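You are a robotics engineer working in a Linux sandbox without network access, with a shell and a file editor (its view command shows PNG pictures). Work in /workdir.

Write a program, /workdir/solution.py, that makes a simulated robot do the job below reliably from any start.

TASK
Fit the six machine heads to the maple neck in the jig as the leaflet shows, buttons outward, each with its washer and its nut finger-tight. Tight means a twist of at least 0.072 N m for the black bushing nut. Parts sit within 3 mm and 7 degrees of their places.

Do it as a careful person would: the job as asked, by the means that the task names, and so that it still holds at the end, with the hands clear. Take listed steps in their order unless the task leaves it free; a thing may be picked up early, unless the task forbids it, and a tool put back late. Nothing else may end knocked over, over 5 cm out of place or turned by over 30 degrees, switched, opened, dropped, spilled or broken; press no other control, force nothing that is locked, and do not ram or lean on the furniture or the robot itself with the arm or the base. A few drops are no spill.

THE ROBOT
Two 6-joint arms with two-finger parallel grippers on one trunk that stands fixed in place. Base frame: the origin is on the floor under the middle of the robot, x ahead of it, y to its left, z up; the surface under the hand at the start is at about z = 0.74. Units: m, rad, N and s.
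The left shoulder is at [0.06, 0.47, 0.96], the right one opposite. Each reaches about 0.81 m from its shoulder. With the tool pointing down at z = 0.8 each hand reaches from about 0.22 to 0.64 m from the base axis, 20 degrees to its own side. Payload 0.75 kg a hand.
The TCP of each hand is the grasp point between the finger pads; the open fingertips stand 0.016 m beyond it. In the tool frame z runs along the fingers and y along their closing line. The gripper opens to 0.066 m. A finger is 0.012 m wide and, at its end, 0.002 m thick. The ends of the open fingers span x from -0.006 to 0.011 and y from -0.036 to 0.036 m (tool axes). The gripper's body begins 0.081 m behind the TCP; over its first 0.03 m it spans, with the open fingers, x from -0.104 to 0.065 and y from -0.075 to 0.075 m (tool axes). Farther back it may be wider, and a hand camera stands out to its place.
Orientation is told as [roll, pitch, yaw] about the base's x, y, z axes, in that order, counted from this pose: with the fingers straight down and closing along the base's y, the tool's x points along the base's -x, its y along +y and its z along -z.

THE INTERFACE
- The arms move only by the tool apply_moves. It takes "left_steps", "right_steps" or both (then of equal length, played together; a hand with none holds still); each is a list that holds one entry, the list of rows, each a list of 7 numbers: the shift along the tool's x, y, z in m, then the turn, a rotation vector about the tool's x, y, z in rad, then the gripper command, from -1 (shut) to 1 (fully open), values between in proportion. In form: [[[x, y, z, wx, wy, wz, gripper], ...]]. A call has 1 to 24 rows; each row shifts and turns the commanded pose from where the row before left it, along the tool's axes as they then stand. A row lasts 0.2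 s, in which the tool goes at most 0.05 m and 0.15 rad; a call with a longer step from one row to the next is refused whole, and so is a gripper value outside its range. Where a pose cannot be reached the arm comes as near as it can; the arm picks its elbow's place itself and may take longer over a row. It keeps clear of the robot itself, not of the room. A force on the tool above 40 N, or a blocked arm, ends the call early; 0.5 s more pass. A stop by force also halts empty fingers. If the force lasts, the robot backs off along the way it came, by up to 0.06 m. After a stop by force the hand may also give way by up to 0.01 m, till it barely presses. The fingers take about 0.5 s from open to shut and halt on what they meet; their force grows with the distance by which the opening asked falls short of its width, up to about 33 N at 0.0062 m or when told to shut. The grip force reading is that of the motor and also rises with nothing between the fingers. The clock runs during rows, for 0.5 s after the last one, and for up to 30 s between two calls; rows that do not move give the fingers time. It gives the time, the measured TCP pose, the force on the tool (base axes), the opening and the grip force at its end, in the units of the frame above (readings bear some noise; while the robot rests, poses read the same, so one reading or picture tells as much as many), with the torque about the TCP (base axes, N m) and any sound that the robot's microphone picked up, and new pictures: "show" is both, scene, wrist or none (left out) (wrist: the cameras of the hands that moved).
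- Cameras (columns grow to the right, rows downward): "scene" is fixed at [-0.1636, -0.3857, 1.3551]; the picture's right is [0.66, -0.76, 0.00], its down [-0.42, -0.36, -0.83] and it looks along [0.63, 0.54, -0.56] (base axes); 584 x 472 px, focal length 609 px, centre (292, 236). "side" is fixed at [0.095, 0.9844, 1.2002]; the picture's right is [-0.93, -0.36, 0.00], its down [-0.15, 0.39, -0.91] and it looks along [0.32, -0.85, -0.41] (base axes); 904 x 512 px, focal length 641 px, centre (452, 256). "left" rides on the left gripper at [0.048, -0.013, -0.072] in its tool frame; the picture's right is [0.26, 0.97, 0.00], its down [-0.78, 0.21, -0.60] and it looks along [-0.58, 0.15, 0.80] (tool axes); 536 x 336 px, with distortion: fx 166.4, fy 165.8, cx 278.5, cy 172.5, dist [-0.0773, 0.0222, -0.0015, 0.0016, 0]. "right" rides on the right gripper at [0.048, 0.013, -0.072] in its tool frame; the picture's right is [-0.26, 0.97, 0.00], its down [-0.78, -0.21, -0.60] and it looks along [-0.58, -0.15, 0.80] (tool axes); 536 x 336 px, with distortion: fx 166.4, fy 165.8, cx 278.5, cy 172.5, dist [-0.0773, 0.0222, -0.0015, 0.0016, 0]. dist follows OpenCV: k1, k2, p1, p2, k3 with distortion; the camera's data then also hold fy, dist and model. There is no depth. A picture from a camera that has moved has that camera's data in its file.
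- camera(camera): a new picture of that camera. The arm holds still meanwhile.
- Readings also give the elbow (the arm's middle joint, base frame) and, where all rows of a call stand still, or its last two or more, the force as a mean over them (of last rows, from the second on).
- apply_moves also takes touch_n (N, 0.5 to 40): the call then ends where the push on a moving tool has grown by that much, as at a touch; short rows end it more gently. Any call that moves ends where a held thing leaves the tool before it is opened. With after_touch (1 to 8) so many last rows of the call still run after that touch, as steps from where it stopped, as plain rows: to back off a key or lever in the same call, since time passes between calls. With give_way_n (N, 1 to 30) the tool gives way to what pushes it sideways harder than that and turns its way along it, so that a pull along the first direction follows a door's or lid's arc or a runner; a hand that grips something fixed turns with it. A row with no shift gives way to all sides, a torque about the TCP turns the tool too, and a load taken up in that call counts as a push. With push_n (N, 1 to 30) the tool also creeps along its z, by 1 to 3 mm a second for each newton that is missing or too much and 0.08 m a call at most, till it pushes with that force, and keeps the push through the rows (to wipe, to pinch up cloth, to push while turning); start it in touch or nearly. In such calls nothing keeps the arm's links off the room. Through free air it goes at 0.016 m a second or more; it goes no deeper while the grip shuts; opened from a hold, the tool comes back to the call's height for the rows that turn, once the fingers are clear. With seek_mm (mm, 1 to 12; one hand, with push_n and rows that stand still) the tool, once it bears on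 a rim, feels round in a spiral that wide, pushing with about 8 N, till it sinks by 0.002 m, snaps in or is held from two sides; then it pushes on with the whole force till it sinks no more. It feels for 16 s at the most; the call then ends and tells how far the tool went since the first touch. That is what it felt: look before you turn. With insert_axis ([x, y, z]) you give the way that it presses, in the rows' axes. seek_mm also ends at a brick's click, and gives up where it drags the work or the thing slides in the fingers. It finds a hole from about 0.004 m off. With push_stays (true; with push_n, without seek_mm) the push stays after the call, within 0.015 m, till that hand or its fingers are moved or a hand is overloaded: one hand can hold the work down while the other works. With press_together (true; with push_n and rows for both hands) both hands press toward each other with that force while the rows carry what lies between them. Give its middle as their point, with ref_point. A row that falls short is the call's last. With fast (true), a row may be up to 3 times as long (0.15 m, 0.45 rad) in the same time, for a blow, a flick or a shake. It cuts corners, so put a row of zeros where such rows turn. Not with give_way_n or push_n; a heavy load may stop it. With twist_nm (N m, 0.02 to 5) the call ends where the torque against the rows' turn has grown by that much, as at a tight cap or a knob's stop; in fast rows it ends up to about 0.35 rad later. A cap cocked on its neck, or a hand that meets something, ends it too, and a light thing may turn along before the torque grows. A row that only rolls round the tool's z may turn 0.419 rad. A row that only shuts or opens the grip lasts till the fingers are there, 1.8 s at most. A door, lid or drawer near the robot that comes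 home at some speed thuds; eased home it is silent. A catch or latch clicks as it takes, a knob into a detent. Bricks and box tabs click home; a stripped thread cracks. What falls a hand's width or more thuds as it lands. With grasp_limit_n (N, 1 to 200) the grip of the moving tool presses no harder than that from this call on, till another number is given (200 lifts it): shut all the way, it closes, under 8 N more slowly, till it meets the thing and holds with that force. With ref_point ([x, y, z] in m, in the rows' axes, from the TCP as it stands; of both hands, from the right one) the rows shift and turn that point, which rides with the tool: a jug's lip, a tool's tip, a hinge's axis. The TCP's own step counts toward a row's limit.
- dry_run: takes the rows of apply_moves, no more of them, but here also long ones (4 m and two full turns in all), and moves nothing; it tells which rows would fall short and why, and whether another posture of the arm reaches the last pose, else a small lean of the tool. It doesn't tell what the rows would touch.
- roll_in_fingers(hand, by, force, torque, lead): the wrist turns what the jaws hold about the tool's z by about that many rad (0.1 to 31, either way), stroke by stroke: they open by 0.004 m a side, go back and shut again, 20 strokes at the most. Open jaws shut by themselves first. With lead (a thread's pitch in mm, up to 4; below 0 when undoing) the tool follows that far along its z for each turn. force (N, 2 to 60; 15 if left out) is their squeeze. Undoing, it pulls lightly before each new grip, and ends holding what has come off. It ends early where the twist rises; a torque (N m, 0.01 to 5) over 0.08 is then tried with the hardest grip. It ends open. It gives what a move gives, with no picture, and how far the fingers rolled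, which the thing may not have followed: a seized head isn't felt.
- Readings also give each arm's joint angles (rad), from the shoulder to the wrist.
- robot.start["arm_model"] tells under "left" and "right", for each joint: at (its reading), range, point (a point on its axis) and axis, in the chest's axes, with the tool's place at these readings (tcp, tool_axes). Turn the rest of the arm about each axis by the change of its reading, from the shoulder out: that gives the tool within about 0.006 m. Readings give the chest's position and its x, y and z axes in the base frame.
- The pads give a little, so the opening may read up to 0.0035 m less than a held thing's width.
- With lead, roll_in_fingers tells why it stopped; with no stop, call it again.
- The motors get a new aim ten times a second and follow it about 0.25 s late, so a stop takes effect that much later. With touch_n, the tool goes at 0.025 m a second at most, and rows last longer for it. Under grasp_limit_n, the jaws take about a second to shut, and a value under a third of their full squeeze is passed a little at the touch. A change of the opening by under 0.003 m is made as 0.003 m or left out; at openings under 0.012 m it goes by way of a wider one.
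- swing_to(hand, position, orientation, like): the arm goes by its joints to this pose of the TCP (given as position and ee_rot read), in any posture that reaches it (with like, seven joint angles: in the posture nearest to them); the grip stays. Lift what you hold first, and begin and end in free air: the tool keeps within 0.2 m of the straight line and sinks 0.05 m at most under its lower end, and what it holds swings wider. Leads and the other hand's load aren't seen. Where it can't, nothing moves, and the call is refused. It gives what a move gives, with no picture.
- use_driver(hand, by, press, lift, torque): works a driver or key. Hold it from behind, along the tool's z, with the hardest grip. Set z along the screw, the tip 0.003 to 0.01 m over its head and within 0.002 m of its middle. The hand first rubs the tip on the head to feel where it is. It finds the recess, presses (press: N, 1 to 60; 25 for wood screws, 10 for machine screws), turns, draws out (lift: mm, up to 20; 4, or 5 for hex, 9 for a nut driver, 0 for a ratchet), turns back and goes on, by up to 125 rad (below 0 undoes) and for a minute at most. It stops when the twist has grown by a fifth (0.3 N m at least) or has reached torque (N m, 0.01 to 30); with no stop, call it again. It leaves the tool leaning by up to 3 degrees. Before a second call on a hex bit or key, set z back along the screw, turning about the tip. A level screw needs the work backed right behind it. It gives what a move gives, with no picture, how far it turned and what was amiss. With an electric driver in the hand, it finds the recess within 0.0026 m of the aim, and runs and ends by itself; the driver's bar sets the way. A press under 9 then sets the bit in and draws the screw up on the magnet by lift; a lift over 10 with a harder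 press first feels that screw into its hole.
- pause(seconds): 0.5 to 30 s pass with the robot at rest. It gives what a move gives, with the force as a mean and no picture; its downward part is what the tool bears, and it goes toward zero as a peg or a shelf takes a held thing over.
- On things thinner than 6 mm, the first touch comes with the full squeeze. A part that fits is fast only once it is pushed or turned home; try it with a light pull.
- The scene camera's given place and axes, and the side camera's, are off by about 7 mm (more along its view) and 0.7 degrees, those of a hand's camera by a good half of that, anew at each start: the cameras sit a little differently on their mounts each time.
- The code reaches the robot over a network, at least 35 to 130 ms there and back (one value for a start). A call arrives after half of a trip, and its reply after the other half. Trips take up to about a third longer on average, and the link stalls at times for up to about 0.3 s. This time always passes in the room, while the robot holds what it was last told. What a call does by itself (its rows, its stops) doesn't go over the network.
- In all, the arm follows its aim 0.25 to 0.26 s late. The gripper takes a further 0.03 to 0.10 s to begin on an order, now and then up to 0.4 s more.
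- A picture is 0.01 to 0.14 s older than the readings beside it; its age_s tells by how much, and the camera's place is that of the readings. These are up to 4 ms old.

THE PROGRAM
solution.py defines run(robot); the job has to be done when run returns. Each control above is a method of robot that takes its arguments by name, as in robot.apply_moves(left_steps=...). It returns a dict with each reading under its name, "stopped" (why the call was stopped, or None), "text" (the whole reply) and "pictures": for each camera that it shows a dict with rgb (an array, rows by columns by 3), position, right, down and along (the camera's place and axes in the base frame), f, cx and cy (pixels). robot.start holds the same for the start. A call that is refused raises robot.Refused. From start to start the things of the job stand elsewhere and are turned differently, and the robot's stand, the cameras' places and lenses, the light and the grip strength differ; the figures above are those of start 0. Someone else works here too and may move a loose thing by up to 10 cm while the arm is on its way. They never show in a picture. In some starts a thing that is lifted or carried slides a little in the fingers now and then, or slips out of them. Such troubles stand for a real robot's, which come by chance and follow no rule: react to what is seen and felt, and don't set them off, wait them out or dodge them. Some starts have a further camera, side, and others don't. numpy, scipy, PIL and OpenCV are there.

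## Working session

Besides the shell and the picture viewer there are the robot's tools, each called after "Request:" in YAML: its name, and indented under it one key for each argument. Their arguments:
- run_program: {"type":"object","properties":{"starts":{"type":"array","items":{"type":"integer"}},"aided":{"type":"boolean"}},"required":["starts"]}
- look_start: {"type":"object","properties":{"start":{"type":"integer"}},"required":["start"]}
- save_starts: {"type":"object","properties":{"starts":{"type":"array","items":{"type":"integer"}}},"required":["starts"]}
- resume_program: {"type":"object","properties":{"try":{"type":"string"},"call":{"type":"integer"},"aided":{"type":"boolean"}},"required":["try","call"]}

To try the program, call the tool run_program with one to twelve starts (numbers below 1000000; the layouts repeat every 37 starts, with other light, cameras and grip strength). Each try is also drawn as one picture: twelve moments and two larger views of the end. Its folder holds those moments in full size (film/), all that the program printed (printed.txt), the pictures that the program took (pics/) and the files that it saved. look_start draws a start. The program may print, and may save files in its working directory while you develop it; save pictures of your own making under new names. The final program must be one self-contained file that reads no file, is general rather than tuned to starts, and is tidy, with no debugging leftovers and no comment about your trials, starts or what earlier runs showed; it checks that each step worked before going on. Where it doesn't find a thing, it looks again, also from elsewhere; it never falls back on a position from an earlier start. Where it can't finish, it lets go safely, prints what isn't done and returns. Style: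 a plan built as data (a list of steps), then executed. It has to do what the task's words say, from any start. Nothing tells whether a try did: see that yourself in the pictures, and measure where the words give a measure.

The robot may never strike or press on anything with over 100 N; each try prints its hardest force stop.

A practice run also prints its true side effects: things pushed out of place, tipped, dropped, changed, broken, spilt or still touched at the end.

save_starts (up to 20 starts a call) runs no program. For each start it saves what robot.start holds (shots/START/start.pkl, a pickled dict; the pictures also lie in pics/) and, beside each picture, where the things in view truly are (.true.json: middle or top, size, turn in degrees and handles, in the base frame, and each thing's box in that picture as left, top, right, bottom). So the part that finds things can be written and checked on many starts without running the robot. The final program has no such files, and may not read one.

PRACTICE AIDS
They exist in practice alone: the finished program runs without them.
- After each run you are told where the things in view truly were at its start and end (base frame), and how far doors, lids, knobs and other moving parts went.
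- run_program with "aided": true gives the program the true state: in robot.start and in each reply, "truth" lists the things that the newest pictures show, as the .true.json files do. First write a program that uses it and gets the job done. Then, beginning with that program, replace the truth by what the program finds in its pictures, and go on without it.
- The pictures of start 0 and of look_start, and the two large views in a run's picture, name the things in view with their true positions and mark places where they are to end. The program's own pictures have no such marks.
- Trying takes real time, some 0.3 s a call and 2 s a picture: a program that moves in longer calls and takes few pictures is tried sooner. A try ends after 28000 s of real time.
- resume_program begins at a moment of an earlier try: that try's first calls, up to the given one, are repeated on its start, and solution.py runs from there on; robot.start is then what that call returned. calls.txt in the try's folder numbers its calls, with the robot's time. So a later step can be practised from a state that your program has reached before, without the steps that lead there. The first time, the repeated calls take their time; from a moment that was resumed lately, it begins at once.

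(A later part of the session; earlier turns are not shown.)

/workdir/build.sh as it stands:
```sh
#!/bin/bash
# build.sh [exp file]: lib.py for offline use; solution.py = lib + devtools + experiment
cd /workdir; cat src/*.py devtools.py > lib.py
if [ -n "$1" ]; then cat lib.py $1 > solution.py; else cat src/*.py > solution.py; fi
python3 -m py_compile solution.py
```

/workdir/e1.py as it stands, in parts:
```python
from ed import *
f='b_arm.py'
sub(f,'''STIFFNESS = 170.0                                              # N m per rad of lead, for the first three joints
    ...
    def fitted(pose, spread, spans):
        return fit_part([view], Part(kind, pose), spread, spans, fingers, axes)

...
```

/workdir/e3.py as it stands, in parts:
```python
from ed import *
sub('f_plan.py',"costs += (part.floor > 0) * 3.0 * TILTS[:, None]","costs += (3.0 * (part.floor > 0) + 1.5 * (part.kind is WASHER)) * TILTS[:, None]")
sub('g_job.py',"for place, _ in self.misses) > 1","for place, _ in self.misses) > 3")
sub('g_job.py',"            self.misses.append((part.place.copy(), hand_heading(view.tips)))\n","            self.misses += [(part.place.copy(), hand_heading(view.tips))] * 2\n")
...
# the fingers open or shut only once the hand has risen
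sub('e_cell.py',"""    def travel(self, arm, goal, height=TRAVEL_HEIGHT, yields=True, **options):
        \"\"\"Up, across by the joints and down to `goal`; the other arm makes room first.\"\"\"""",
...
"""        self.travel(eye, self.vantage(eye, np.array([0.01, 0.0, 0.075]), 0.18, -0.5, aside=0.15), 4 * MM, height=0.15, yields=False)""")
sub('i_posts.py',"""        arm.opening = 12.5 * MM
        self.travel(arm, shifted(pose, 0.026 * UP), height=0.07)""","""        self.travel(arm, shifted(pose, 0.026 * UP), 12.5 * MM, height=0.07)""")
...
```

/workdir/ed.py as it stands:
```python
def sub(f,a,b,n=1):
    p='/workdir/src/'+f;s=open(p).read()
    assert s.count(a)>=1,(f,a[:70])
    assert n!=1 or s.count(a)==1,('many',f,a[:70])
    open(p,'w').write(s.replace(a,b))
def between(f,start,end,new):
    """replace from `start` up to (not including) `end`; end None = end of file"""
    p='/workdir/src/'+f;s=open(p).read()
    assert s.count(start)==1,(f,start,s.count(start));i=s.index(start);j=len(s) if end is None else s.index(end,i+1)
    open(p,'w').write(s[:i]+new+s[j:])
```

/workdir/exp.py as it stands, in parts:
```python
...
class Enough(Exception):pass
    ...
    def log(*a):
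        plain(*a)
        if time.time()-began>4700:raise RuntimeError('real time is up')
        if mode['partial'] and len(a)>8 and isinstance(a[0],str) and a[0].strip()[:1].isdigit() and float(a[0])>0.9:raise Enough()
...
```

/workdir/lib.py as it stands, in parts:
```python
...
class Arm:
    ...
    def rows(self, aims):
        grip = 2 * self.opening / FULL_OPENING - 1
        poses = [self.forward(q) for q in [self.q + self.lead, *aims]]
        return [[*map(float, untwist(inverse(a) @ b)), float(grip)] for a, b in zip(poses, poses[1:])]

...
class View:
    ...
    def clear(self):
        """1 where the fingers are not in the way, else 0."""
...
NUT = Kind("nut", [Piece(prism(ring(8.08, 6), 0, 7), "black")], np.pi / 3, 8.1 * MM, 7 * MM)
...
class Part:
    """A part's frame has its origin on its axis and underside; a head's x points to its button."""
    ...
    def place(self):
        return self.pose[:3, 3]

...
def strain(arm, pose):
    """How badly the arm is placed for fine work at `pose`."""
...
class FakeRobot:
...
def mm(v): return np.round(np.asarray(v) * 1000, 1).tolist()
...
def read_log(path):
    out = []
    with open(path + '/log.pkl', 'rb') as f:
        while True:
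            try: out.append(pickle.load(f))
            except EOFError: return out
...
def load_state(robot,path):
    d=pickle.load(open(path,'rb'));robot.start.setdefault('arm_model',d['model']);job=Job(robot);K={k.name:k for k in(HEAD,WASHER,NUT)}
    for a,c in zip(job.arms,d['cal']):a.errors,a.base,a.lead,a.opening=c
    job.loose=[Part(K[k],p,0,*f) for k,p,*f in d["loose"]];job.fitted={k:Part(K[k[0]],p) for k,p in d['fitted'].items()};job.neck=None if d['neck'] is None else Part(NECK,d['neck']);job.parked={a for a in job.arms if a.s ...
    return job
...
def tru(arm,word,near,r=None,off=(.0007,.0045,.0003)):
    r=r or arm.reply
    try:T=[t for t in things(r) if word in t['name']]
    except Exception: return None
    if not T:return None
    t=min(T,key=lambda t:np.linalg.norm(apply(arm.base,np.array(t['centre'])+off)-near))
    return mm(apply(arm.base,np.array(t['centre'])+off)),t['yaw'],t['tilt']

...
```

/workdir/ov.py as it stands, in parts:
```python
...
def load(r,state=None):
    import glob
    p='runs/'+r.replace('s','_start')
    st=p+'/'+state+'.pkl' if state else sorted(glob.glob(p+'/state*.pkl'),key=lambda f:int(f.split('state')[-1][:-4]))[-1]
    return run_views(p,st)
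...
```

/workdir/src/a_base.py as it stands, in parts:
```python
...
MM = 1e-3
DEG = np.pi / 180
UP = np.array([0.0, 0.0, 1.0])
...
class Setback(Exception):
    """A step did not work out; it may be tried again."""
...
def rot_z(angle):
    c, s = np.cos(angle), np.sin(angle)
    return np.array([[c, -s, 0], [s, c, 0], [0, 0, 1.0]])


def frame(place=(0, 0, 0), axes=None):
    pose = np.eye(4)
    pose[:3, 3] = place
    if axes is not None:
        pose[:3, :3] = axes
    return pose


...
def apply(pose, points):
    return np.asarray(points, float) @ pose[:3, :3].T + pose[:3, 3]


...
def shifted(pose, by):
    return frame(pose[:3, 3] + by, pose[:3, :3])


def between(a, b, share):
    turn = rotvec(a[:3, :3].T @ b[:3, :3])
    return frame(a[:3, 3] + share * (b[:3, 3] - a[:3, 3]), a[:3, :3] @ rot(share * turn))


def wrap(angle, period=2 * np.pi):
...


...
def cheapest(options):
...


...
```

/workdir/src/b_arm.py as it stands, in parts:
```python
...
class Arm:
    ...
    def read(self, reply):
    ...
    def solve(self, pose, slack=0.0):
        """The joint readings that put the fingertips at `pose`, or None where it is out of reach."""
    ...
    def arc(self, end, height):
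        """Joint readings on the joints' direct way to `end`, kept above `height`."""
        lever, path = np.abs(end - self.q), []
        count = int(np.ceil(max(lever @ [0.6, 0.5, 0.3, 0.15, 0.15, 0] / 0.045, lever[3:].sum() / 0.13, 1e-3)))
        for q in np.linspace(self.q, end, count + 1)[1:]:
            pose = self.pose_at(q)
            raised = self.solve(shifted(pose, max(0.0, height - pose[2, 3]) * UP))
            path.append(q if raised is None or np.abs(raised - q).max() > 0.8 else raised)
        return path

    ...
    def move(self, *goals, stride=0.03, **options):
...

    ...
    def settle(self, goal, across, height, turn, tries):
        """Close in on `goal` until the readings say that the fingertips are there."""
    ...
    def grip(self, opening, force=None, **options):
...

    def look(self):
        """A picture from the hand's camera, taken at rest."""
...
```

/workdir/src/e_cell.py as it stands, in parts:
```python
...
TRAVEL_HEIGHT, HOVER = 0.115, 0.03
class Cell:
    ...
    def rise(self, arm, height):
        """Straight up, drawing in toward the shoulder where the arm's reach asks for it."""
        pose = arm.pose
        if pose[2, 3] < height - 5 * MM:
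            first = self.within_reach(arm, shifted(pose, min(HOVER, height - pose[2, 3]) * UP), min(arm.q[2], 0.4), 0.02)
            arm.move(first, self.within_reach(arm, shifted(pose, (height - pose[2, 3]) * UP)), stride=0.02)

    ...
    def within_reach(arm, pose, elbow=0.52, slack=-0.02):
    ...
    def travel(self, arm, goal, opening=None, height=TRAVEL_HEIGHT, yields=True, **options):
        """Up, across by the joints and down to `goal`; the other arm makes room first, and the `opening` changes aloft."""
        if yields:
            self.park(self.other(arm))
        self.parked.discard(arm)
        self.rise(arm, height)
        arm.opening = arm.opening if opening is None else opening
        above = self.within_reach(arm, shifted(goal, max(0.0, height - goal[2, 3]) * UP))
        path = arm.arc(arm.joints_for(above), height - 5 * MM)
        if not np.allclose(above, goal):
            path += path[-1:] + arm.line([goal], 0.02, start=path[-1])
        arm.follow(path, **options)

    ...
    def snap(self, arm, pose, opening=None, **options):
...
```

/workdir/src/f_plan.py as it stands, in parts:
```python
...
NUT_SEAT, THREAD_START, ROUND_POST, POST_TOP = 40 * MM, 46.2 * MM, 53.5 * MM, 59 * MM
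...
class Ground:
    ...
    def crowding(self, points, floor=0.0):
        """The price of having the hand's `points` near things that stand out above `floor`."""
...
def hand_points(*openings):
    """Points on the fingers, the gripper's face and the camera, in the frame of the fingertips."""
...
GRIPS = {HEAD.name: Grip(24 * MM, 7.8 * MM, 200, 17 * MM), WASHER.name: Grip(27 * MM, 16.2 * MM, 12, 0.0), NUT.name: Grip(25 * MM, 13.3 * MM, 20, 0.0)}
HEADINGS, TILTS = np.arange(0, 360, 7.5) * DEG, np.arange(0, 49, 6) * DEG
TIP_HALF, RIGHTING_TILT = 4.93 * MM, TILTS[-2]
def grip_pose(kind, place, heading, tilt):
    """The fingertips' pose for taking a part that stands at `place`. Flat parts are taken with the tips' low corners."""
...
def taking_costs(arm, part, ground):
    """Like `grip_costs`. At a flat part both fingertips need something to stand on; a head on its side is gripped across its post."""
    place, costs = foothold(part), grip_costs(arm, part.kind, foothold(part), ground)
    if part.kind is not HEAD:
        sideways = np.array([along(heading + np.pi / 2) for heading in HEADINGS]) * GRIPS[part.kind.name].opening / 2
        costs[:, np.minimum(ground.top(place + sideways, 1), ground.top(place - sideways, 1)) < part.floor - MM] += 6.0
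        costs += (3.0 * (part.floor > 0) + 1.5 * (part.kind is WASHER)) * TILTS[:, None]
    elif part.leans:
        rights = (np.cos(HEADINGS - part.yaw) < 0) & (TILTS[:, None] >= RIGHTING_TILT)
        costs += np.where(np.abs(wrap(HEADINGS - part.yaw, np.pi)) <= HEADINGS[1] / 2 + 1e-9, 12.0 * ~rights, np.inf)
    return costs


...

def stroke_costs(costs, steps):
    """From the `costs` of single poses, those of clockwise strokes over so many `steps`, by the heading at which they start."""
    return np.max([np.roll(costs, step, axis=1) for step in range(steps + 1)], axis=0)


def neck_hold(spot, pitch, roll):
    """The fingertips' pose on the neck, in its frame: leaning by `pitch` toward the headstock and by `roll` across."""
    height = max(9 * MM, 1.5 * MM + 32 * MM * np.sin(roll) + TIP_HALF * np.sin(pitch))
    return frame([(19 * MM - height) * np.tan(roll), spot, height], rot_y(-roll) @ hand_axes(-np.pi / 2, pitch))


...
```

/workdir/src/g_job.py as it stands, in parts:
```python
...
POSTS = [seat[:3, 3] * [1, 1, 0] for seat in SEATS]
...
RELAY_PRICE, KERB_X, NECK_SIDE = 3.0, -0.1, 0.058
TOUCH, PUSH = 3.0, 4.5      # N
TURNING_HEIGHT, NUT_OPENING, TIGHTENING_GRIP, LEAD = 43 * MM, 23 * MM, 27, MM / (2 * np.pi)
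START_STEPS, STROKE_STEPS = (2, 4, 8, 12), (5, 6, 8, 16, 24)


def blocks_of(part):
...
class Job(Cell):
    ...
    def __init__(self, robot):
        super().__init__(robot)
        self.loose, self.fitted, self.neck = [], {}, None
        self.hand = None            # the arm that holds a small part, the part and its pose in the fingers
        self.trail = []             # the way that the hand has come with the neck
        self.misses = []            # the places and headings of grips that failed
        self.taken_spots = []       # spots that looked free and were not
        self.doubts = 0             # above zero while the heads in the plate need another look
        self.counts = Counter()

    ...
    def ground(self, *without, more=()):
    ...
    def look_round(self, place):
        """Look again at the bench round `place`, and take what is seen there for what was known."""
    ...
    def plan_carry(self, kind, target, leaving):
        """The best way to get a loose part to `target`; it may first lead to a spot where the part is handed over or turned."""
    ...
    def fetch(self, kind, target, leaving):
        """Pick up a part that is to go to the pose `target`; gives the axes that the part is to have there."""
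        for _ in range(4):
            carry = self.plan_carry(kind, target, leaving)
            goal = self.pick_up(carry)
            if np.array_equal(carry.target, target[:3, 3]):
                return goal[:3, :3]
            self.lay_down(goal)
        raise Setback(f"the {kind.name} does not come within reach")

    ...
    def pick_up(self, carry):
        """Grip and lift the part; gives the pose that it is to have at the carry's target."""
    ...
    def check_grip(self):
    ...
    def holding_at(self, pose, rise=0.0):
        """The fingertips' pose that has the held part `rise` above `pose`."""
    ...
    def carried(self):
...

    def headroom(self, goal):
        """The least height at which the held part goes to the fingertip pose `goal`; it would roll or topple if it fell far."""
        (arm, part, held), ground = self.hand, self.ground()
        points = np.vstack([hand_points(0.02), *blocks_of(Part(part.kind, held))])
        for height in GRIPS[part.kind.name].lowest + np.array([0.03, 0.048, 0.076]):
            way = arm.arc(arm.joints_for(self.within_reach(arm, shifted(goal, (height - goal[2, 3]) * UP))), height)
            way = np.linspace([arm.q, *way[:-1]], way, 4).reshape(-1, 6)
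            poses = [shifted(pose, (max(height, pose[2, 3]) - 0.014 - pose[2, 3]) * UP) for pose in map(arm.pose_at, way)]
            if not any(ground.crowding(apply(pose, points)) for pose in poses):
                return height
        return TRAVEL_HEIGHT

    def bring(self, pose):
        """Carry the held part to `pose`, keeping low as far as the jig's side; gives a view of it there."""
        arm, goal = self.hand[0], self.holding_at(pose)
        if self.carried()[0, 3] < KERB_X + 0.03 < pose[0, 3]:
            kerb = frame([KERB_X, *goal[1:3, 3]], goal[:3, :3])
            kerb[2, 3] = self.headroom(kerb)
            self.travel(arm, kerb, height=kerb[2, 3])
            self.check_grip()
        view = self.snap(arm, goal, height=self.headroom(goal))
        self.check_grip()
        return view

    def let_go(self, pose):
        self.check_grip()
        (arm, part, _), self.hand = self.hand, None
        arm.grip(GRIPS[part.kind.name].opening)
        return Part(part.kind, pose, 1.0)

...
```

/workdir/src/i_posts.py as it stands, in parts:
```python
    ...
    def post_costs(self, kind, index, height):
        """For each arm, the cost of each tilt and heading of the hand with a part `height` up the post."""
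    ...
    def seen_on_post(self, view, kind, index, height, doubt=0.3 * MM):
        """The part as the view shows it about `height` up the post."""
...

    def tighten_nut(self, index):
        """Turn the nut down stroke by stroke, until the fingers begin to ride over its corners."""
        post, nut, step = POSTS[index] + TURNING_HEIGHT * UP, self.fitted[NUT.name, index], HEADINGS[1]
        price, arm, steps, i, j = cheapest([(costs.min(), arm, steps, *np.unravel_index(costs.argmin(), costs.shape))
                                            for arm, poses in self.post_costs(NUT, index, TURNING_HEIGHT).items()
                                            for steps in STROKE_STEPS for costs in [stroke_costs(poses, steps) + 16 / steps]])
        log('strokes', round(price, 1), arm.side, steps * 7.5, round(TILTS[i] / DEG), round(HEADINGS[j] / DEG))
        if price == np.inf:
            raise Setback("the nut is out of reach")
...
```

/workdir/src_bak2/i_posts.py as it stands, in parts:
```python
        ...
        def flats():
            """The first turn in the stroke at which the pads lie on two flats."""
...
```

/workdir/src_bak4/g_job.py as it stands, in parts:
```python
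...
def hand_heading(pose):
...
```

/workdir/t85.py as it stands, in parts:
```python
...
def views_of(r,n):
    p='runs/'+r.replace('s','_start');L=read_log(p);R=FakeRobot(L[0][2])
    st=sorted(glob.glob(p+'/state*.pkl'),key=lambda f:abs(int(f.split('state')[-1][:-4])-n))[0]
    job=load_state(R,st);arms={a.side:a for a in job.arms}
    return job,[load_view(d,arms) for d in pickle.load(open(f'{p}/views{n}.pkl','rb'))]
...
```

```bash
cd /workdir && cat > e4.py <<'EOF'
from ed import *
# reach of the kerb
between('g_job.py',"    def headroom(self, goal):","    def let_go(self, pose):",'''    def headroom(self, goal):
        """The least height at which the held part goes to the fingertip pose `goal`; it would roll or topple if it fell far."""
        (arm, part, held), ground = self.hand, self.ground()
        points = np.vstack([hand_points(0.02), *blocks_of(Part(part.kind, held))])
        for height in GRIPS[part.kind.name].lowest + np.array([0.03, 0.048, 0.076]):
            end = arm.solve(self.within_reach(arm, at_height(goal, height)))
            if end is not None:
                way = arm.arc(end, height)
                way = np.linspace([arm.q, *way[:-1]], way, 4).reshape(-1, 6)
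                poses = [at_height(pose, max(height, pose[2, 3]) - 0.014) for pose in map(arm.pose_at, way)]
                if not any(ground.crowding(apply(pose, points)) for pose in poses):
                    return height
        return TRAVEL_HEIGHT

    def bring(self, pose):
        """Carry the held part to `pose`, keeping low as far as the jig's side; gives a view of it there."""
        arm, goal = self.hand[0], self.holding_at(pose)
        if self.carried()[0, 3] < KERB_X + 0.03 < pose[0, 3]:
            kerb = frame([KERB_X, *goal[1:3, 3]], goal[:3, :3])
            kerb = at_height(kerb, self.headroom(kerb))
            if kerb[2, 3] < TRAVEL_HEIGHT and arm.solve(kerb) is not None:
                self.travel(arm, kerb, height=kerb[2, 3])
                self.check_grip()
        view = self.snap(arm, goal, height=self.headroom(goal))
        self.check_grip()
        return view

''')
sub('a_base.py','''def between(a, b, share):''','''def at_height(pose, height):
    return frame([*pose[:2, 3], height], pose[:3, :3])


def between(a, b, share):''')
sub('e_cell.py',"shifted(pose, (height - pose[2, 3]) * UP)), stride=0.02)","at_height(pose, height)), stride=0.02)")
sub('e_cell.py',"shifted(goal, max(0.0, height - goal[2, 3]) * UP))","at_height(goal, max(height, goal[2, 3])))")
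sub('b_arm.py',"self.solve(shifted(pose, max(0.0, height - pose[2, 3]) * UP))","self.solve(at_height(pose, max(height, pose[2, 3])))")
# another way at each new try
sub('g_job.py','''        """Pick up a part that is to go to the pose `target`; gives the axes that the part is to have there."""
        for _ in range(4):
            carry = self.plan_carry(kind, target, leaving)
            goal = self.pick_up(carry)
            if np.array_equal(carry.target, target[:3, 3]):
                return goal[:3, :3]
''','''        """Pick up a part that is to go to the pose `target`; gives the axes that it is to have there. Ways tried before cost more."""
        tried = self.approaches.setdefault(len(self.fitted), [])
        leaving = {arm: costs + 0.4 * sum((np.abs(wrap(HEADINGS - heading)) < 20 * DEG) * (hand is arm) for hand, heading in tried)
                   for arm, costs in leaving.items()}
        for _ in range(4):
            carry = self.plan_carry(kind, target, leaving)
            goal = self.pick_up(carry)
            if np.array_equal(carry.target, target[:3, 3]):
                tried.append((carry.arm, carry.heading + carry.turn))
                return goal[:3, :3]
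''')
sub('g_job.py','''        self.taken_spots = [] ''','''        self.approaches = {}        # by the number of fitted parts: the arms and headings with which the next one was brought
        self.taken_spots = [] ''')
sub('g_job.py',"START_STEPS, STROKE_STEPS = (2, 4, 8, 12), (5, 6, 8, 16, 24)\n","")
sub('g_job.py',"TURNING_HEIGHT, NUT_OPENING, TIGHTENING_GRIP, LEAD = 43 * MM, 23 * MM, 27, MM / (2 * np.pi)\n","NUT_OPENING, TIGHTENING_GRIP = 23 * MM, 27\n")
sub('f_plan.py','''def neck_hold(spot, pitch, roll):''','''def to_flats(heading, nut):
    """How far a hand has to turn clockwise from `heading` to have the nut's flats between its fingers."""
    return (heading - nut.yaw + NOTCH) % NUT.period - NOTCH


@dataclass
class Strokes:
    """Clockwise strokes of `length` about the `post`, which start at `heading` with the hand leaning by `tilt`."""
    arm: Arm
    post: np.ndarray
    tilt: float
    heading: float
    length: float

    def pose(self, nut, turn):
        height = NUT_SEAT + 2 * MM + max(0.0, nut.place[2] - NUT_SEAT) / 4
        return grip_pose(NUT, self.post + height * UP, self.heading - turn, self.tilt)

    def sweep(self, nut, end):
        """The poses from the hand's present turn to the turn `end`."""
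        start = wrap(self.heading - self.length / 2 - hand_heading(self.arm.pose)) + self.length / 2
        return [self.pose(nut, turn) for turn in np.linspace(start, end, 2 + int(abs(end - start) / 0.099))[1:]]


def best_strokes(poses, post, nut):
    """The best strokes by each arm's costs of single `poses`. A nut that is nearly home is to be taken by its flats."""
    def costs(arm, steps):
        askew = (nut.place[2] < NEARLY_HOME) & (to_flats(HEADINGS, nut) > (steps - 3) * NOTCH)
        return stroke_costs(poses[arm], steps) + STROKE_PRICES[steps] + 10 * askew

    price, arm, steps = cheapest((costs(*option).min(), *option) for option in itertools.product(poses, STROKE_PRICES))
    if price == np.inf:
        raise Setback("the nut is out of reach")
    i, j = np.unravel_index(costs(arm, steps).argmin(), poses[arm].shape)
    log('strokes', round(price, 1), arm.side, steps * 7.5, round(TILTS[i] / DEG), round(HEADINGS[j] / DEG))
    return Strokes(arm, post, TILTS[i], HEADINGS[j], steps * NOTCH)


def neck_hold(spot, pitch, roll):''')
sub('f_plan.py','''def stroke_costs(costs, steps):''','''TURNING_HEIGHT, NEARLY_HOME, LEAD = 43 * MM, NUT_SEAT + 0.7 * MM, MM / (2 * np.pi)
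START_STEPS, STROKE_PRICES = (2, 4, 8, 12), {3: 7.5, 5: 5.0, 6: 4.0, 8: 2.0, 16: 1.0, 24: 0.7}     # lengths of strokes, in notches


def stroke_costs(costs, steps):''')
sub('f_plan.py',"HEADINGS, TILTS = np.arange(0, 360, 7.5) * DEG, np.arange(0, 49, 6) * DEG","NOTCH = 7.5 * DEG\nHEADINGS, TILTS = np.arange(48) * NOTCH, np.arange(0, 49, 6) * DEG")
import re
for f in ('f_plan.py','g_job.py','i_posts.py'):
    s=open('src/'+f).read();open('src/'+f,'w').write(s.replace('HEADINGS[1]','NOTCH'))
s=open('src/i_posts.py').read();s=s[:s.index("    def tighten_nut(self, index):")]+'''    def stroke_nut(self, nut, strokes, warily):
        """Go back, grip the nut and turn it; tells what the fingers felt. Near its seat it is turned notch by notch."""
        arm, start = strokes.arm, to_flats(strokes.heading, nut)
        start = max(0.0, start) if start < strokes.length - 2 * NOTCH else 0.0
        arm.move(*strokes.sweep(nut, start), free=False)
        miss = mm((arm.pose - strokes.pose(nut, start))[:3, 3])
        arm.settle(strokes.pose(nut, start), across=1.5 * MM, height=1.8 * MM, turn=2 * DEG, tries=6)
        miss2 = mm((arm.pose - strokes.pose(nut, start))[:3, 3])
        widths = [arm.grip(0.0, force=TIGHTENING_GRIP)]
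        if widths[0] < 10 * MM:
            log('  nothing', miss2, mm(widths))
            arm.grip(NUT_OPENING)
            return "nothing"
        free_run = start + (nut.place[2] - NUT_SEAT - 0.55 * MM) / LEAD * (not warily)
        ends = np.linspace(start, strokes.length, 1 + round((strokes.length - start) / NOTCH))[1:]
        for end in ends[(ends > free_run) | (ends == ends[-1])]:
            arm.move(*strokes.sweep(nut, end), free=False, force=TOUCH if nut.place[2] > NUT_SEAT + 2.5 * MM else TOUCH / 2)
            widths.append(arm.width)
            if (ride := widths[-1] - min(widths)) > RIDE:
                break
        log(f'  {(THREAD_START - nut.place[2]) * 1000:.2f}', round(start / DEG), round(end / DEG), miss, miss2, mm((arm.pose - strokes.pose(nut, end))[:3, 3]), mm(widths)[:1], mm(widths)[1:][-4:], arm.reply[arm.side + '_torque'][2], tru(arm, 'nut', nut.place))
        arm.grip(NUT_OPENING)
        askew, on_flats = wrap(strokes.heading - start - nut.yaw, NUT.period), 12 * MM < min(widths) < ACROSS_FLATS
        turned = end - start + (-askew - (ride > RIDE) * ride / NUT.radius if on_flats else 3 * NOTCH * (abs(askew) < 1.5 * NOTCH))
        nut.pose = nut.pose @ frame(-turned * LEAD * UP, rot_z(-turned))
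        return "stop" if on_flats and ride > RIDE else "flats" if widths[0] < ACROSS_FLATS else "corners"

    def tighten_nut(self, index):
        """Turn the nut down until the fingers, twice running, ride up from its flats; that takes twice the twist that is asked for."""
        nut, poses = self.fitted[NUT.name, index], self.post_costs(NUT, index, TURNING_HEIGHT)
        lowest, felt = min(nut.place[2], NUT_SEAT) - 2.5 * MM, []
        while nut.place[2] > lowest and felt[-2:] != ["stop"] * 2 and felt[-3:] != ["nothing"] * 3 and len(felt) < 120:
            if not felt or felt[-1] == "corners" and nut.place[2] < NEARLY_HOME:
                strokes = best_strokes(poses, POSTS[index], nut)
                self.travel(strokes.arm, shifted(strokes.pose(nut, 0.0), 0.025 * UP), NUT_OPENING, height=0.068)
                strokes.arm.move(strokes.pose(nut, 0.0), stride=0.004)
            felt.append(self.stroke_nut(nut, strokes, warily="stop" in felt[-2:]))
        self.rise(strokes.arm, 0.075)
        view = strokes.arm.look()
        low, high = (self.seen_on_post(view, NUT, index, height, 0.7 * MM) for height in (NUT_SEAT + 0.4 * MM, THREAD_START))
        if high.quality > max(0.6, low.quality + 0.15):
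            nut.pose = high.pose
            raise Setback("the nut has not gone down the thread")
        if felt[-1] == "nothing" and low.quality < 0.5:
            del self.fitted[NUT.name, index]
            self.look_round(POSTS[index])
        if felt[-2:] != ["stop"] * 2:
            raise Setback("the nut is not tight on its washer")
''';open('src/i_posts.py','w').write(s)
sub('g_job.py',"NUT_OPENING, TIGHTENING_GRIP = 23 * MM, 27\n","NUT_OPENING, TIGHTENING_GRIP = 23 * MM, 27\nACROSS_FLATS, RIDE = 13.75 * MM, 0.55 * MM      # openings: at most so much on a nut's flats, and so much more once the nut resists\n")
EOF
python3 e4.py && cat fake.py
```

```text
"""control-flow smoke test with an ideal robot and ideal perception"""
import lib
from lib import *
from scipy.spatial.transform import Rotation
S=pickle.load(open('shots/0/start.pkl','rb'))
class Fake:
    class Refused(Exception):pass
    def __init__(s):
        s.start=S;s.arms={k:Arm(FakeRobot(S),k) for k in('left','right')};s.cmd={k:a.forward(a.q+a.lead) for k,a in s.arms.items()};s.last=dict(S);s.t=0;s.n=0;s.pics=0;s.want=.013
    def apply_moves(s,show=None,grasp_limit_n=None,**kw):
        r=dict(s.last);r['stopped']=None;r['pictures']={};s.n+=1
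        for k,a in s.arms.items():
            rows=kw.get(k+'_steps')
            if rows:
                assert 1<=len(rows[0])<=24;before=s.cmd[k][2,3]
                for row in rows[0]:
                    assert np.linalg.norm(row[:3])<=.05 and np.linalg.norm(row[3:6])<=.15 and -1<=row[6]<=1,row
                    s.cmd[k]=s.cmd[k]@twist(np.array(row[:6]))
                s.t+=.2*len(rows[0])+.6
                aim=a.backward(s.cmd[k]);aim=a.q+wrap(aim-a.q);J=s.job.arms[k=='right'];d,f=J.dead_band(a.q);q=np.clip(a.q,aim-d-f,aim-d+f)
                g=sys._getframe()
                while g:
                    if g.f_code.co_name=='touch_down':
                        p=J.pose_at(q);z=g.f_locals['goal'][2,3]
                        if p[2,3]<z:q=J.joints_for(shifted(p,(z-p[2,3])*UP))
                    if g.f_code.co_name in('start_nut','tighten_nut') and any(k in g.f_locals for k in('where','widths')):
                        p=J.pose_at(q);z=J.pose[2,3]
                        if p[2,3]<z and z<.05:q=J.joints_for(shifted(p,(z-p[2,3])*UP))
                    g=g.f_back
                a.q=q;T=a.forward(a.q)
                r[k+'_position']=T[:3,3].tolist();r[k+'_ee_rot']=Rotation.from_matrix(T[:3,:3]@FINGERS_DOWN).as_euler('xyz').tolist()
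                q=np.zeros(7);q[JOINTS]=a.q;r[k+'_joint angles']=q.tolist();w=(row[6]+1)/2*.066
                r[k+'_gripper_width']=w if w>0 else s.width()
                if show:r['pictures'][k]=S['pictures'][k];s.pics+=1
        s.last=r;return r
    def width(s):
        f=sys._getframe()
        while f:
            n=f.f_code.co_name
            if n=='pick_up':s.want=f.f_locals['grip'].width
            if n=='grasp_neck':s.want=.045
            if n=='tighten_nut':
                L=f.f_locals;return .0132+.001*(L['nut'].place[2]<.0403 and 'end' in L and L['here']>L['start'])
            f=f.f_back
        return s.want
def fake_job(jig,neck,parts):
    R=Fake();lib.ROBOT[0]=R;j=R.job=Job(R)
    for a in j.arms:a.base=frame([-jig[0],-jig[1],-.74])
    lib.fit_part=lambda views,part,*a,**k:Part(part.kind,part.pose,1.0,part.floor)
    lib.seek=lambda view,part,*a,**k:(1.,part.pose)
    lib.fit_plate=lambda *a,**k:None
    lib.fit_neck=lambda v,pose,s:Part(NECK,pose,1.)
    lib.likeness=lambda v,p,h:-np.linalg.norm(p.place-(v.tips@j.hand[2])[:3,3])
    lib.spot_neck=lambda *a:(1.,neck if j.neck is None else frame(j.neck.place*[1,1,0],rot_z(j.neck.yaw)))
    j.before=[];lib.find_parts=lambda *a:list(j.before or j.loose or parts)
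    def look_round(place):
        j.before=list(j.loose)
        for p in j.before:
            if p.kind is HEAD and not p.leans:p.pose=frame(p.place*[1,1,0],rot_z(p.yaw))
        Job.look_round(j,place);j.before=[]
    def drag(start,way,ground):
        Job.drag(j,start,way,ground)
        p=min(j.loose,key=lambda p:apart(p.place,start))
        if apart(p.place,start)<.03:p.pose=shifted(p.pose if p.kind is HEAD else frame(p.place*[1,1,0]),way)
        else:
            tip=apply(j.neck.pose,[0,NECK_TIP,0]);j.neck.pose=lying(tip,apply(j.neck.pose,[0,.5,0])+way,NECK_TIP)
    def let_go(pose):
        true=j.carried();part=Job.let_go(j,pose)
        if true[2,2]<.7:part.pose=true
        return part
    j.look_round,j.drag,j.let_go=look_round,drag,let_go
    return R,j
def drive(R,j,plan,extra=None):
    at=lib.attempt
    def attempt(job,what,*a):
        print('==',what,R.n,round(R.t),R.pics,round(time.process_time()))
        if extra:extra(what)
        return at(job,what,*a)
    lib.attempt=attempt
    try:print('UNDONE',[s.what for s in carry_out(j,plan)])
    finally:lib.attempt=at
    j.stand_clear();print('== end',R.n,round(R.t),R.pics)
if __name__=='__main__':
    d=pickle.load(open('runs/010_start0/surveyed.pkl','rb'));K={k.name:k for k in(HEAD,WASHER,NUT)}
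    parts=[Part(K[k],p) for k,p in d['loose']]
    W=[p for p in parts if p.kind is WASHER];W[0].pose=frame([-.165,-.05,.008]);W[0].floor=.008;W[1].pose=frame([-.156,.05,.005],rot_y(.6))
    H=[p for p in parts if p.kind is HEAD]
    for k in range(3):H[k].pose=resting(HEAD,rot_z(2.1*k)@TUMBLES[HEAD.name][k],H[k].place)
    R,j=fake_job((.463,-.045),frame([.128,-.014,0]),parts)
    def extra(what):
        if what=='fit washer 6':
            j.fetch(NUT,frame(POSTS[0]+NUT_SEAT*UP),j.post_costs(NUT,0,NUT_SEAT));j.recover()
    drive(R,j,PLAN[2:],extra)
```

```bash
cd /workdir && python3 - <<'EOF'
s=open('fake.py').read()
s=s.replace("in('start_nut','tighten_nut') and","in('start_nut','stroke_nut') and")
s=s.replace("""            if n=='tighten_nut':
                L=f.f_locals;return .0132+.001*(L['nut'].place[2]<.0403 and 'end' in L and L['here']>L['start'])""","""            if n=='stroke_nut':
                L=f.f_locals;return .0132+.001*(L['nut'].place[2]<.0403 and 'end' in L)""")
open('fake.py','w').write(s)
EOF
cat > t92.py <<'EOF'
"""tighten loop against a toy nut"""
import lib
from lib import *
lib.log=lambda *a:None;lib.tru=lambda *a:None
class A:
    side='right'
    def __init__(s,rng,turns):s.rng=rng;s.pose=np.eye(4);s.shut=False;s.yaw=0.;s.left=turns*2*np.pi;s.calls=0;s.reply={'right_torque':[0,0,0]};s.torque=0
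    def off(s):return wrap(s.yaw-hand_heading(s.pose),np.pi/3)   # >0: the nut lags
    def turn(s,a,limit):
        a=min(a,s.left+limit/.005*DEG);s.left-=a;s.yaw-=a
    def limit(s):
        t=abs(s.off());return 13.5*.01616*np.sin(np.pi/6-t)+.06
    @property
    def width(s):
        w=.01616*np.cos(np.pi/6-abs(s.off()))-.0008+s.rng.normal()*.00007;return round(w/.00037)*.00037
    def move(s,*P,**k):
        s.calls+=1
        for p in P:
            d=wrap(hand_heading(s.pose)-hand_heading(p));o=s.off();L=s.limit();s.pose=p
            if s.shut:
                if o>=-1e-3 or s.left>0:s.turn(max(d,0),L) if s.left+L/.005*DEG>0 else 0
                if s.left>.5 and s.rng.random()<.1:s.turn(s.off(),L)
    def settle(s,*a,**k):s.calls+=1
    def grip(s,o,**k):
        s.calls+=1;s.shut=not o
        if s.shut and abs(s.off())<12*DEG and s.left>0:s.turn(s.off(),.05)
        return s.width
    def look(s):return None
class J(Job):
    def __init__(s,arm,poses):s.a=arm;s.fitted={(NUT.name,0):Part(NUT,frame(POSTS[0]+THREAD_START*UP))};s.P=poses;s.travels=0
    def post_costs(s,*a):return {s.a:s.P}
    def travel(s,arm,p,*a,**k):arm.pose=p;arm.calls+=2;s.travels+=1
    def rise(s,*a):pass
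    def seen_on_post(s,v,k,i,h,d):return Part(NUT,frame(),float(h<.042))
for span in (4,5,6,7,8,12,16,30):
    out=[]
    for seed in range(40):
        rng=np.random.default_rng(seed);P=np.full((9,48),np.inf);P[3,5:6+span]=1
        a=A(rng,rng.uniform(5.5,6.2));j=J(a,P)
        for k in range(8):
            try:j.tighten_nut(0);break
            except Setback as e:pass
        out.append((k,a.calls,j.travels,-a.left/DEG*.005))
    o=np.array(out);print(span,'retries',o[:,0].max(),o[:,0].mean(),'calls',o[:,1].mean(),o[:,1].max(),'travels',o[:,2].max(),'torque',round(o[:,3].min(),3))
EOF
./build.sh exp.py && python3 t92.py
```

```text
4 retries 7.0 4.475 calls 5848.3 9102.0 travels 863.0 torque 0.001
5 retries 7.0 2.975 calls 970.825 2165.0 travels 184.0 torque 0.093
6 retries 7.0 2.1 calls 922.65 2466.0 travels 243.0 torque 0.116
7 retries 7.0 0.7 calls 544.05 2536.0 travels 236.0 torque 0.135
8 retries 7.0 1.125 calls 542.425 2309.0 travels 130.0 torque 0.169
12 retries 7.0 0.825 calls 453.0 2306.0 travels 130.0 torque 0.169
16 retries 0.0 0.0 calls 117.075 151.0 travels 4.0 torque 0.169
30 retries 0.0 0.0 calls 86.825 121.0 travels 4.0 torque 0.169
```

```bash
cd /workdir && cat > t93.py <<'EOF'
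exec(open('t92.py').read().split('for span in')[0])
span=int(sys.argv[1])
for seed in range(40):
    rng=np.random.default_rng(seed);P=np.full((9,48),np.inf);P[3,5:6+span]=1
    a=A(rng,rng.uniform(5.5,6.2));j=J(a,P);rows=[]
    lib.log=lambda *x:rows.append((x[:3]+x[6:8] if len(x)>8 else x,round(a.left/DEG),round(wrap(a.yaw-j.fitted[NUT.name,0].yaw,np.pi/3)/DEG)))
    try:j.tighten_nut(0)
    except Setback:
        k=[i for i,r in enumerate(rows) if r[1]<30][0]
        for r in rows[k:k+16]:print(r)
        break
EOF
python3 t93.py 8; python3 t93.py 12
```

```text
(('  5.73', 0, 60, [13.3], [13.3, 13.3, 13.3, 13.3]), 18, 0)
(('  5.90', 0, 60, [13.0], [13.3, 13.3, 13.3, 14.1]), -34, 8)
(('  6.04', 0, 7, [14.1], [14.8]), -34, 0)
(('strokes', np.float64(3.0), 'right', 60.0, 18, 97), -34, -30)
(('  6.12', 22, 60, [15.2], [14.8, 14.1, 13.3, 14.1]), -34, -30)
(('  6.21', 0, 7, [14.1], [14.8]), -34, 3)
(('strokes', np.float64(3.0), 'right', 60.0, 18, 97), -34, -27)
(('  6.30', 25, 60, [15.2], [14.8, 14.1, 13.3, 14.1]), -34, -27)
(('  6.38', 0, 7, [14.1], [14.8]), -34, 3)
(('strokes', np.float64(3.0), 'right', 60.0, 18, 97), -34, -27)
(('  6.46', 25, 60, [15.2], [14.8, 13.7, 13.3, 14.1]), -34, -27)
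(('  6.55', 0, 15, [14.4], [14.8, 15.2]), -34, 3)
(('strokes', np.float64(3.0), 'right', 60.0, 18, 97), -34, -20)
(('  6.65', 32, 60, [15.2], [14.8, 14.1, 13.3, 14.4]), -34, -20)
(('  6.71', 0, 7, [14.1], [14.8]), -34, 0)
(('strokes', np.float64(3.0), 'right', 60.0, 18, 97), -34, -30)
(('  5.73', 0, 60, [13.3], [13.3, 13.3, 13.3, 13.3]), 18, 0)
(('  5.90', 0, 60, [13.0], [13.3, 13.3, 13.3, 14.1]), -34, 8)
(('  6.04', 0, 7, [14.1], [14.8]), -34, 0)
(('strokes', np.float64(3.0), 'right', 60.0, 18, 97), -34, -30)
(('  6.12', 22, 60, [15.2], [14.8, 14.1, 13.3, 14.1]), -34, -30)
(('  6.21', 0, 7, [14.1], [14.8]), -34, 3)
(('strokes', np.float64(3.0), 'right', 60.0, 18, 97), -34, -27)
(('  6.30', 25, 60, [15.2], [14.8, 14.1, 13.3, 14.1]), -34, -27)
(('  6.38', 0, 7, [14.1], [14.8]), -34, 3)
(('strokes', np.float64(3.0), 'right', 60.0, 18, 97), -34, -27)
(('  6.46', 25, 60, [15.2], [14.8, 13.7, 13.3, 14.1]), -34, -27)
(('  6.55', 0, 15, [14.4], [14.8, 15.2]), -34, 3)
(('strokes', np.float64(3.0), 'right', 60.0, 18, 97), -34, -20)
(('  6.65', 32, 60, [15.2], [14.8, 14.1, 13.3, 14.4]), -34, -20)
(('  6.71', 0, 7, [14.1], [14.8]), -34, 0)
(('strokes', np.float64(3.0), 'right', 60.0, 18, 97), -34, -30)
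```

```bash
cd /workdir && cat > e5.py <<'EOF'
from ed import *
between('i_posts.py',"        askew, on_flats = wrap(","    def tighten_nut(self, index):",'''        askew, stopped = wrap(strokes.heading - start - nut.yaw, NUT.period), ride > RIDE and min(widths) < ACROSS_FLATS + 1.3 * MM
        if stopped or min(widths) < ACROSS_FLATS + 0.45 * MM:
            turned = end - start - askew - stopped * (widths[-1] - ACROSS_FLATS) / NUT.radius
        else:
            turned = end - start + 3 * NOTCH * (abs(askew) < NOTCH)
        nut.pose = nut.pose @ frame(-turned * LEAD * UP, rot_z(-turned))
        return "stop" if stopped else "flats" if widths[0] < ACROSS_FLATS + 0.45 * MM else "corners"

''')
sub('g_job.py',"ACROSS_FLATS, RIDE = 13.75 * MM, 0.55 * MM      # openings: at most so much on a nut's flats, and so much more once the nut resists","ACROSS_FLATS, RIDE = 13.3 * MM, 0.55 * MM       # the opening on a nut's flats, and how it grows once the nut resists")
sub('i_posts.py',"if widths[0] < 10 * MM:","if widths[0] < ACROSS_FLATS - 1.5 * MM:")
EOF
python3 e5.py; ./build.sh exp.py && python3 t92.py; python3 t93.py 6 | head -14
```

```text
4 retries 7.0 4.475 calls 5839.725 9102.0 travels 863.0 torque 0.001
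5 retries 7.0 2.975 calls 962.05 2253.0 travels 191.0 torque 0.093
6 retries 7.0 1.75 calls 816.15 2508.0 travels 215.0 torque 0.116
7 retries 0.0 0.0 calls 317.6 390.0 travels 14.0 torque 0.134
8 retries 0.0 0.0 calls 206.7 251.0 travels 3.0 torque 0.169
12 retries 0.0 0.0 calls 206.525 244.0 travels 3.0 torque 0.169
16 retries 0.0 0.0 calls 115.3 135.0 travels 1.0 torque 0.169
30 retries 0.0 0.0 calls 84.95 102.0 travels 1.0 torque 0.169
(('  6.90', 0, 45, [14.8], [14.8, 14.8, 15.2, 14.8]), -10, 15)
(('strokes', np.float64(15.0), 'right', 45.0, 18, 82), -10, 0)
(('  7.02', 0, 45, [15.5], [14.4, 13.3, 13.3, 13.3]), -23, -13)
(('strokes', np.float64(15.0), 'right', 45.0, 18, 82), -23, 2)
(('  7.23', 0, 45, [14.8], [15.2, 14.8, 14.1, 13.3]), -23, 2)
(('strokes', np.float64(15.0), 'right', 45.0, 18, 82), -23, 2)
(('  7.40', 0, 15, [14.8], [15.2, 15.5]), -23, 2)
(('strokes', np.float64(5.0), 'right', 45.0, 18, 82), -23, 17)
(('  7.44', 0, 45, [15.2], [15.2, 14.8, 14.1, 13.3]), -23, 17)
(('strokes', np.float64(15.0), 'right', 45.0, 18, 82), -23, 2)
(('  7.56', 0, 45, [14.8], [15.2, 14.8, 14.1, 13.3]), -23, 2)
(('strokes', np.float64(15.0), 'right', 45.0, 18, 82), -23, 2)
(('  7.73', 0, 45, [14.8], [15.2, 14.4, 14.1, 13.3]), -23, 2)
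(('strokes', np.float64(15.0), 'right', 45.0, 18, 82), -23, 2)
```

```bash
cd /workdir && cat > t94.py <<'EOF'
import lib,glob
from lib import *
out=[];lib.log=lambda *a:out.append(a[1:])
for r in sys.argv[1:]:
    p='runs/'+r.replace('s','_start');f=open(p+'/log.pkl','rb');R=FakeRobot(pickle.load(f)[2])
    job=load_state(R,sorted(glob.glob(p+'/state*.pkl'),key=lambda f:int(f.split('state')[-1][:-4]))[-1]);job.loose=[]
    for k in range(6):job.fitted.pop((NUT.name,k),0)
    for k in range(6):
        nut=job.fitted[NUT.name,k]=Part(NUT,frame(POSTS[k]+THREAD_START*UP));P=job.post_costs(NUT,k,TURNING_HEIGHT);out.clear();best_strokes(P,POSTS[k],nut)
        for y in range(8):nut.pose=frame(POSTS[k]+NUT_SEAT*UP,rot_z(y*NOTCH+.05));best_strokes(P,POSTS[k],nut)
        print(r,k,*out[0],'|',*[f'{o[0]}/{o[2]:.0f}' for o in out[1:]])
EOF
python3 t94.py 030s7 030s17 030s36 030s27
```

```text
030s7 0 4.2 right 60.0 42 60 | 4.2/60 4.2/60 7.2/60 4.2/60 4.2/60 4.2/60 4.2/60 4.2/60
030s7 1 6.7 right 45.0 42 60 | 6.7/45 6.9/60 16.7/45 16.7/45 6.9/60 6.7/45 6.7/45 6.7/45Traceback (most recent call last):
  File "/workdir/t94.py", line 9, in <module>
    nut=job.fitted[NUT.name,k]=Part(NUT,frame(POSTS[k]+THREAD_START*UP));P=job.post_costs(NUT,k,TURNING_HEIGHT);out.clear();best_strokes(P,POSTS[k],nut)
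                                                                                                                            ~~~~~~~~~~~~^^^^^^^^^^^^^^^^
  File "/workdir/lib.py", line 1348, in best_strokes
    raise Setback("the nut is out of reach")
lib.Setback: the nut is out of reach
```

```bash
cd /workdir && cat > t95.py <<'EOF'
import lib,glob
from lib import *
p='runs/'+sys.argv[1].replace('s','_start');f=open(p+'/log.pkl','rb');R=FakeRobot(pickle.load(f)[2]);K=int(sys.argv[2])
job=load_state(R,sorted(glob.glob(p+'/state*.pkl'),key=lambda f:int(f.split('state')[-1][:-4]))[-1]);job.loose=[]
print([mm(a.root) for a in job.arms],mm(POSTS[K]),[np.round(a.errors[:6]*1e3).tolist() for a in job.arms])
for k in range(6):job.fitted.pop((NUT.name,k),0)
for k in range(K):job.fitted[NUT.name,k]=Part(NUT,frame(POSTS[k]+NUT_SEAT*UP))
P=job.post_costs(NUT,K,TURNING_HEIGHT)
for a in job.arms:
    print(a.side,'     ',' '.join(f'{wrap(h)/DEG:4.0f}' for h in np.roll(HEADINGS,14)[:29]))
    for i in range(5,9):
        S=np.array([strain(a,grip_pose(NUT,POSTS[K]+TURNING_HEIGHT*UP,h,TILTS[i])) for h in HEADINGS])
        print(i*6,'cost  ',' '.join(f'{c:4.1f}' if c<99 else ('   x' if s<99 else '   .') for c,s in zip(np.roll(P[a][i],14)[:29],np.roll(S,14))))
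EOF
python3 t95.py 030s7 2;python3 t95.py 030s7 1
```

```text
[[-553.8, 514.7, 219.1], [-554.1, -425.3, 219.1]] [22.0, 42.0, 0.0] [[12.0, 0.0, 4.0, -36.0, -21.0, 49.0], [-0.0, 4.0, -6.0, -1.0, -0.0, 2.0]]
left       -105  -98  -90  -82  -75  -67  -60  -53  -45  -38  -30  -23  -15   -8    0    7   15   22   30   38   45   52   60   67   75   82   90   97  105
30 cost      .    .    .    .    .    .    .    .    .    .    .    .    .    .    .    .    .    .    .    .    .    .    .    .    .    .    .    .    .
36 cost      .    .    .    .    .    .    .    .    .    .    .    .    .    .    .    .    .    .    .    .    .    .    .    .    .    .    .    .    .
42 cost      .    .    .    .    .    .    .    .    .    .    .    .    .    .    .    .    .    .    .    .    .    .    .    .    .    .    .    .    .
48 cost      .    .    .    .    .    .    .    .    .    .    .    .    .    .    .    .    .    .    .    .    .    .    .    .    .    .    .    .    .
right       -105  -98  -90  -82  -75  -67  -60  -53  -45  -38  -30  -23  -15   -8    0    7   15   22   30   38   45   52   60   67   75   82   90   97  105
30 cost      .    .    .    .    .    .    .    .    .    .    .    .    .    .    .    .    .    .    .    .    .    .    .    .    .    .    .    .    .
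36 cost      .    .    .    .    .    .    .    .    .    .    .    .    .    .    .    .    .    .    .    .    .    .    .    .    .    .    .    .    .
42 cost      .    .    .    .    .    .    .    .    .    .    .    .    .    .    .    .    .    .    .    .    .    .    .    .    .    .    .    .    .
48 cost      .    .    .    .    .    .    .    .    .    .    .    .    .    .    .    .    .    .  3.6  5.4  5.4    .    .    .    .    .    .    .    .
[[-553.8, 514.7, 219.1], [-554.1, -425.3, 219.1]] [22.0, 0.0, 0.0] [[12.0, 0.0, 4.0, -36.0, -21.0, 49.0], [-0.0, 4.0, -6.0, -1.0, -0.0, 2.0]]
left       -105  -98  -90  -82  -75  -67  -60  -53  -45  -38  -30  -23  -15   -8    0    7   15   22   30   38   45   52   60   67   75   82   90   97  105
30 cost      .    .    .    .    .    .    .    .    .    .    .    .    .    .    .    .    .    .    .    .    .    .    .    .    .    .    .    .    .
36 cost      .    .    .    .    .    .    .    .    .    .    .    .    .    .    .    .    .    .    .    .    .    .    .    .    .    .    .    .    .
42 cost      .    .    .    .    .    .    .    .    .    .    .    .    .    .    .    .    .    .    .    .    .    .    .    .    .    .    .    .    .
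48 cost      .    .    .    .    .    .    .    .    .    .    .    .    .    .    .    .    .    .    .    .    .    .    .    .    .    .    .    .    .
right       -105  -98  -90  -82  -75  -67  -60  -53  -45  -38  -30  -23  -15   -8    0    7   15   22   30   38   45   52   60   67   75   82   90   97  105
30 cost      .    .    .    .    .    .    .    .    .    .    .    .    .    .    .    .    .    .    .    .    .    .    .    .    .    .    .    .    .
36 cost      .    .    .    .    .    .    .    .    .    .    .    .    .    .    .    .    .    .  5.7  5.0    .    .    .    .    .    .    .    .    .
42 cost      .    .    .    .    .    .    .    .    .    .    .    .    .    .    .    .  2.4  1.8  2.2  2.1  2.3  2.5  2.7    .    .    .    .    .    .
48 cost      .    .    .    .    .    .    .    .    .    .    .    .    .    .    .  2.7  2.2  2.8  3.0  4.9  4.9  4.6  4.8  3.7    .    .    .    .    .
```

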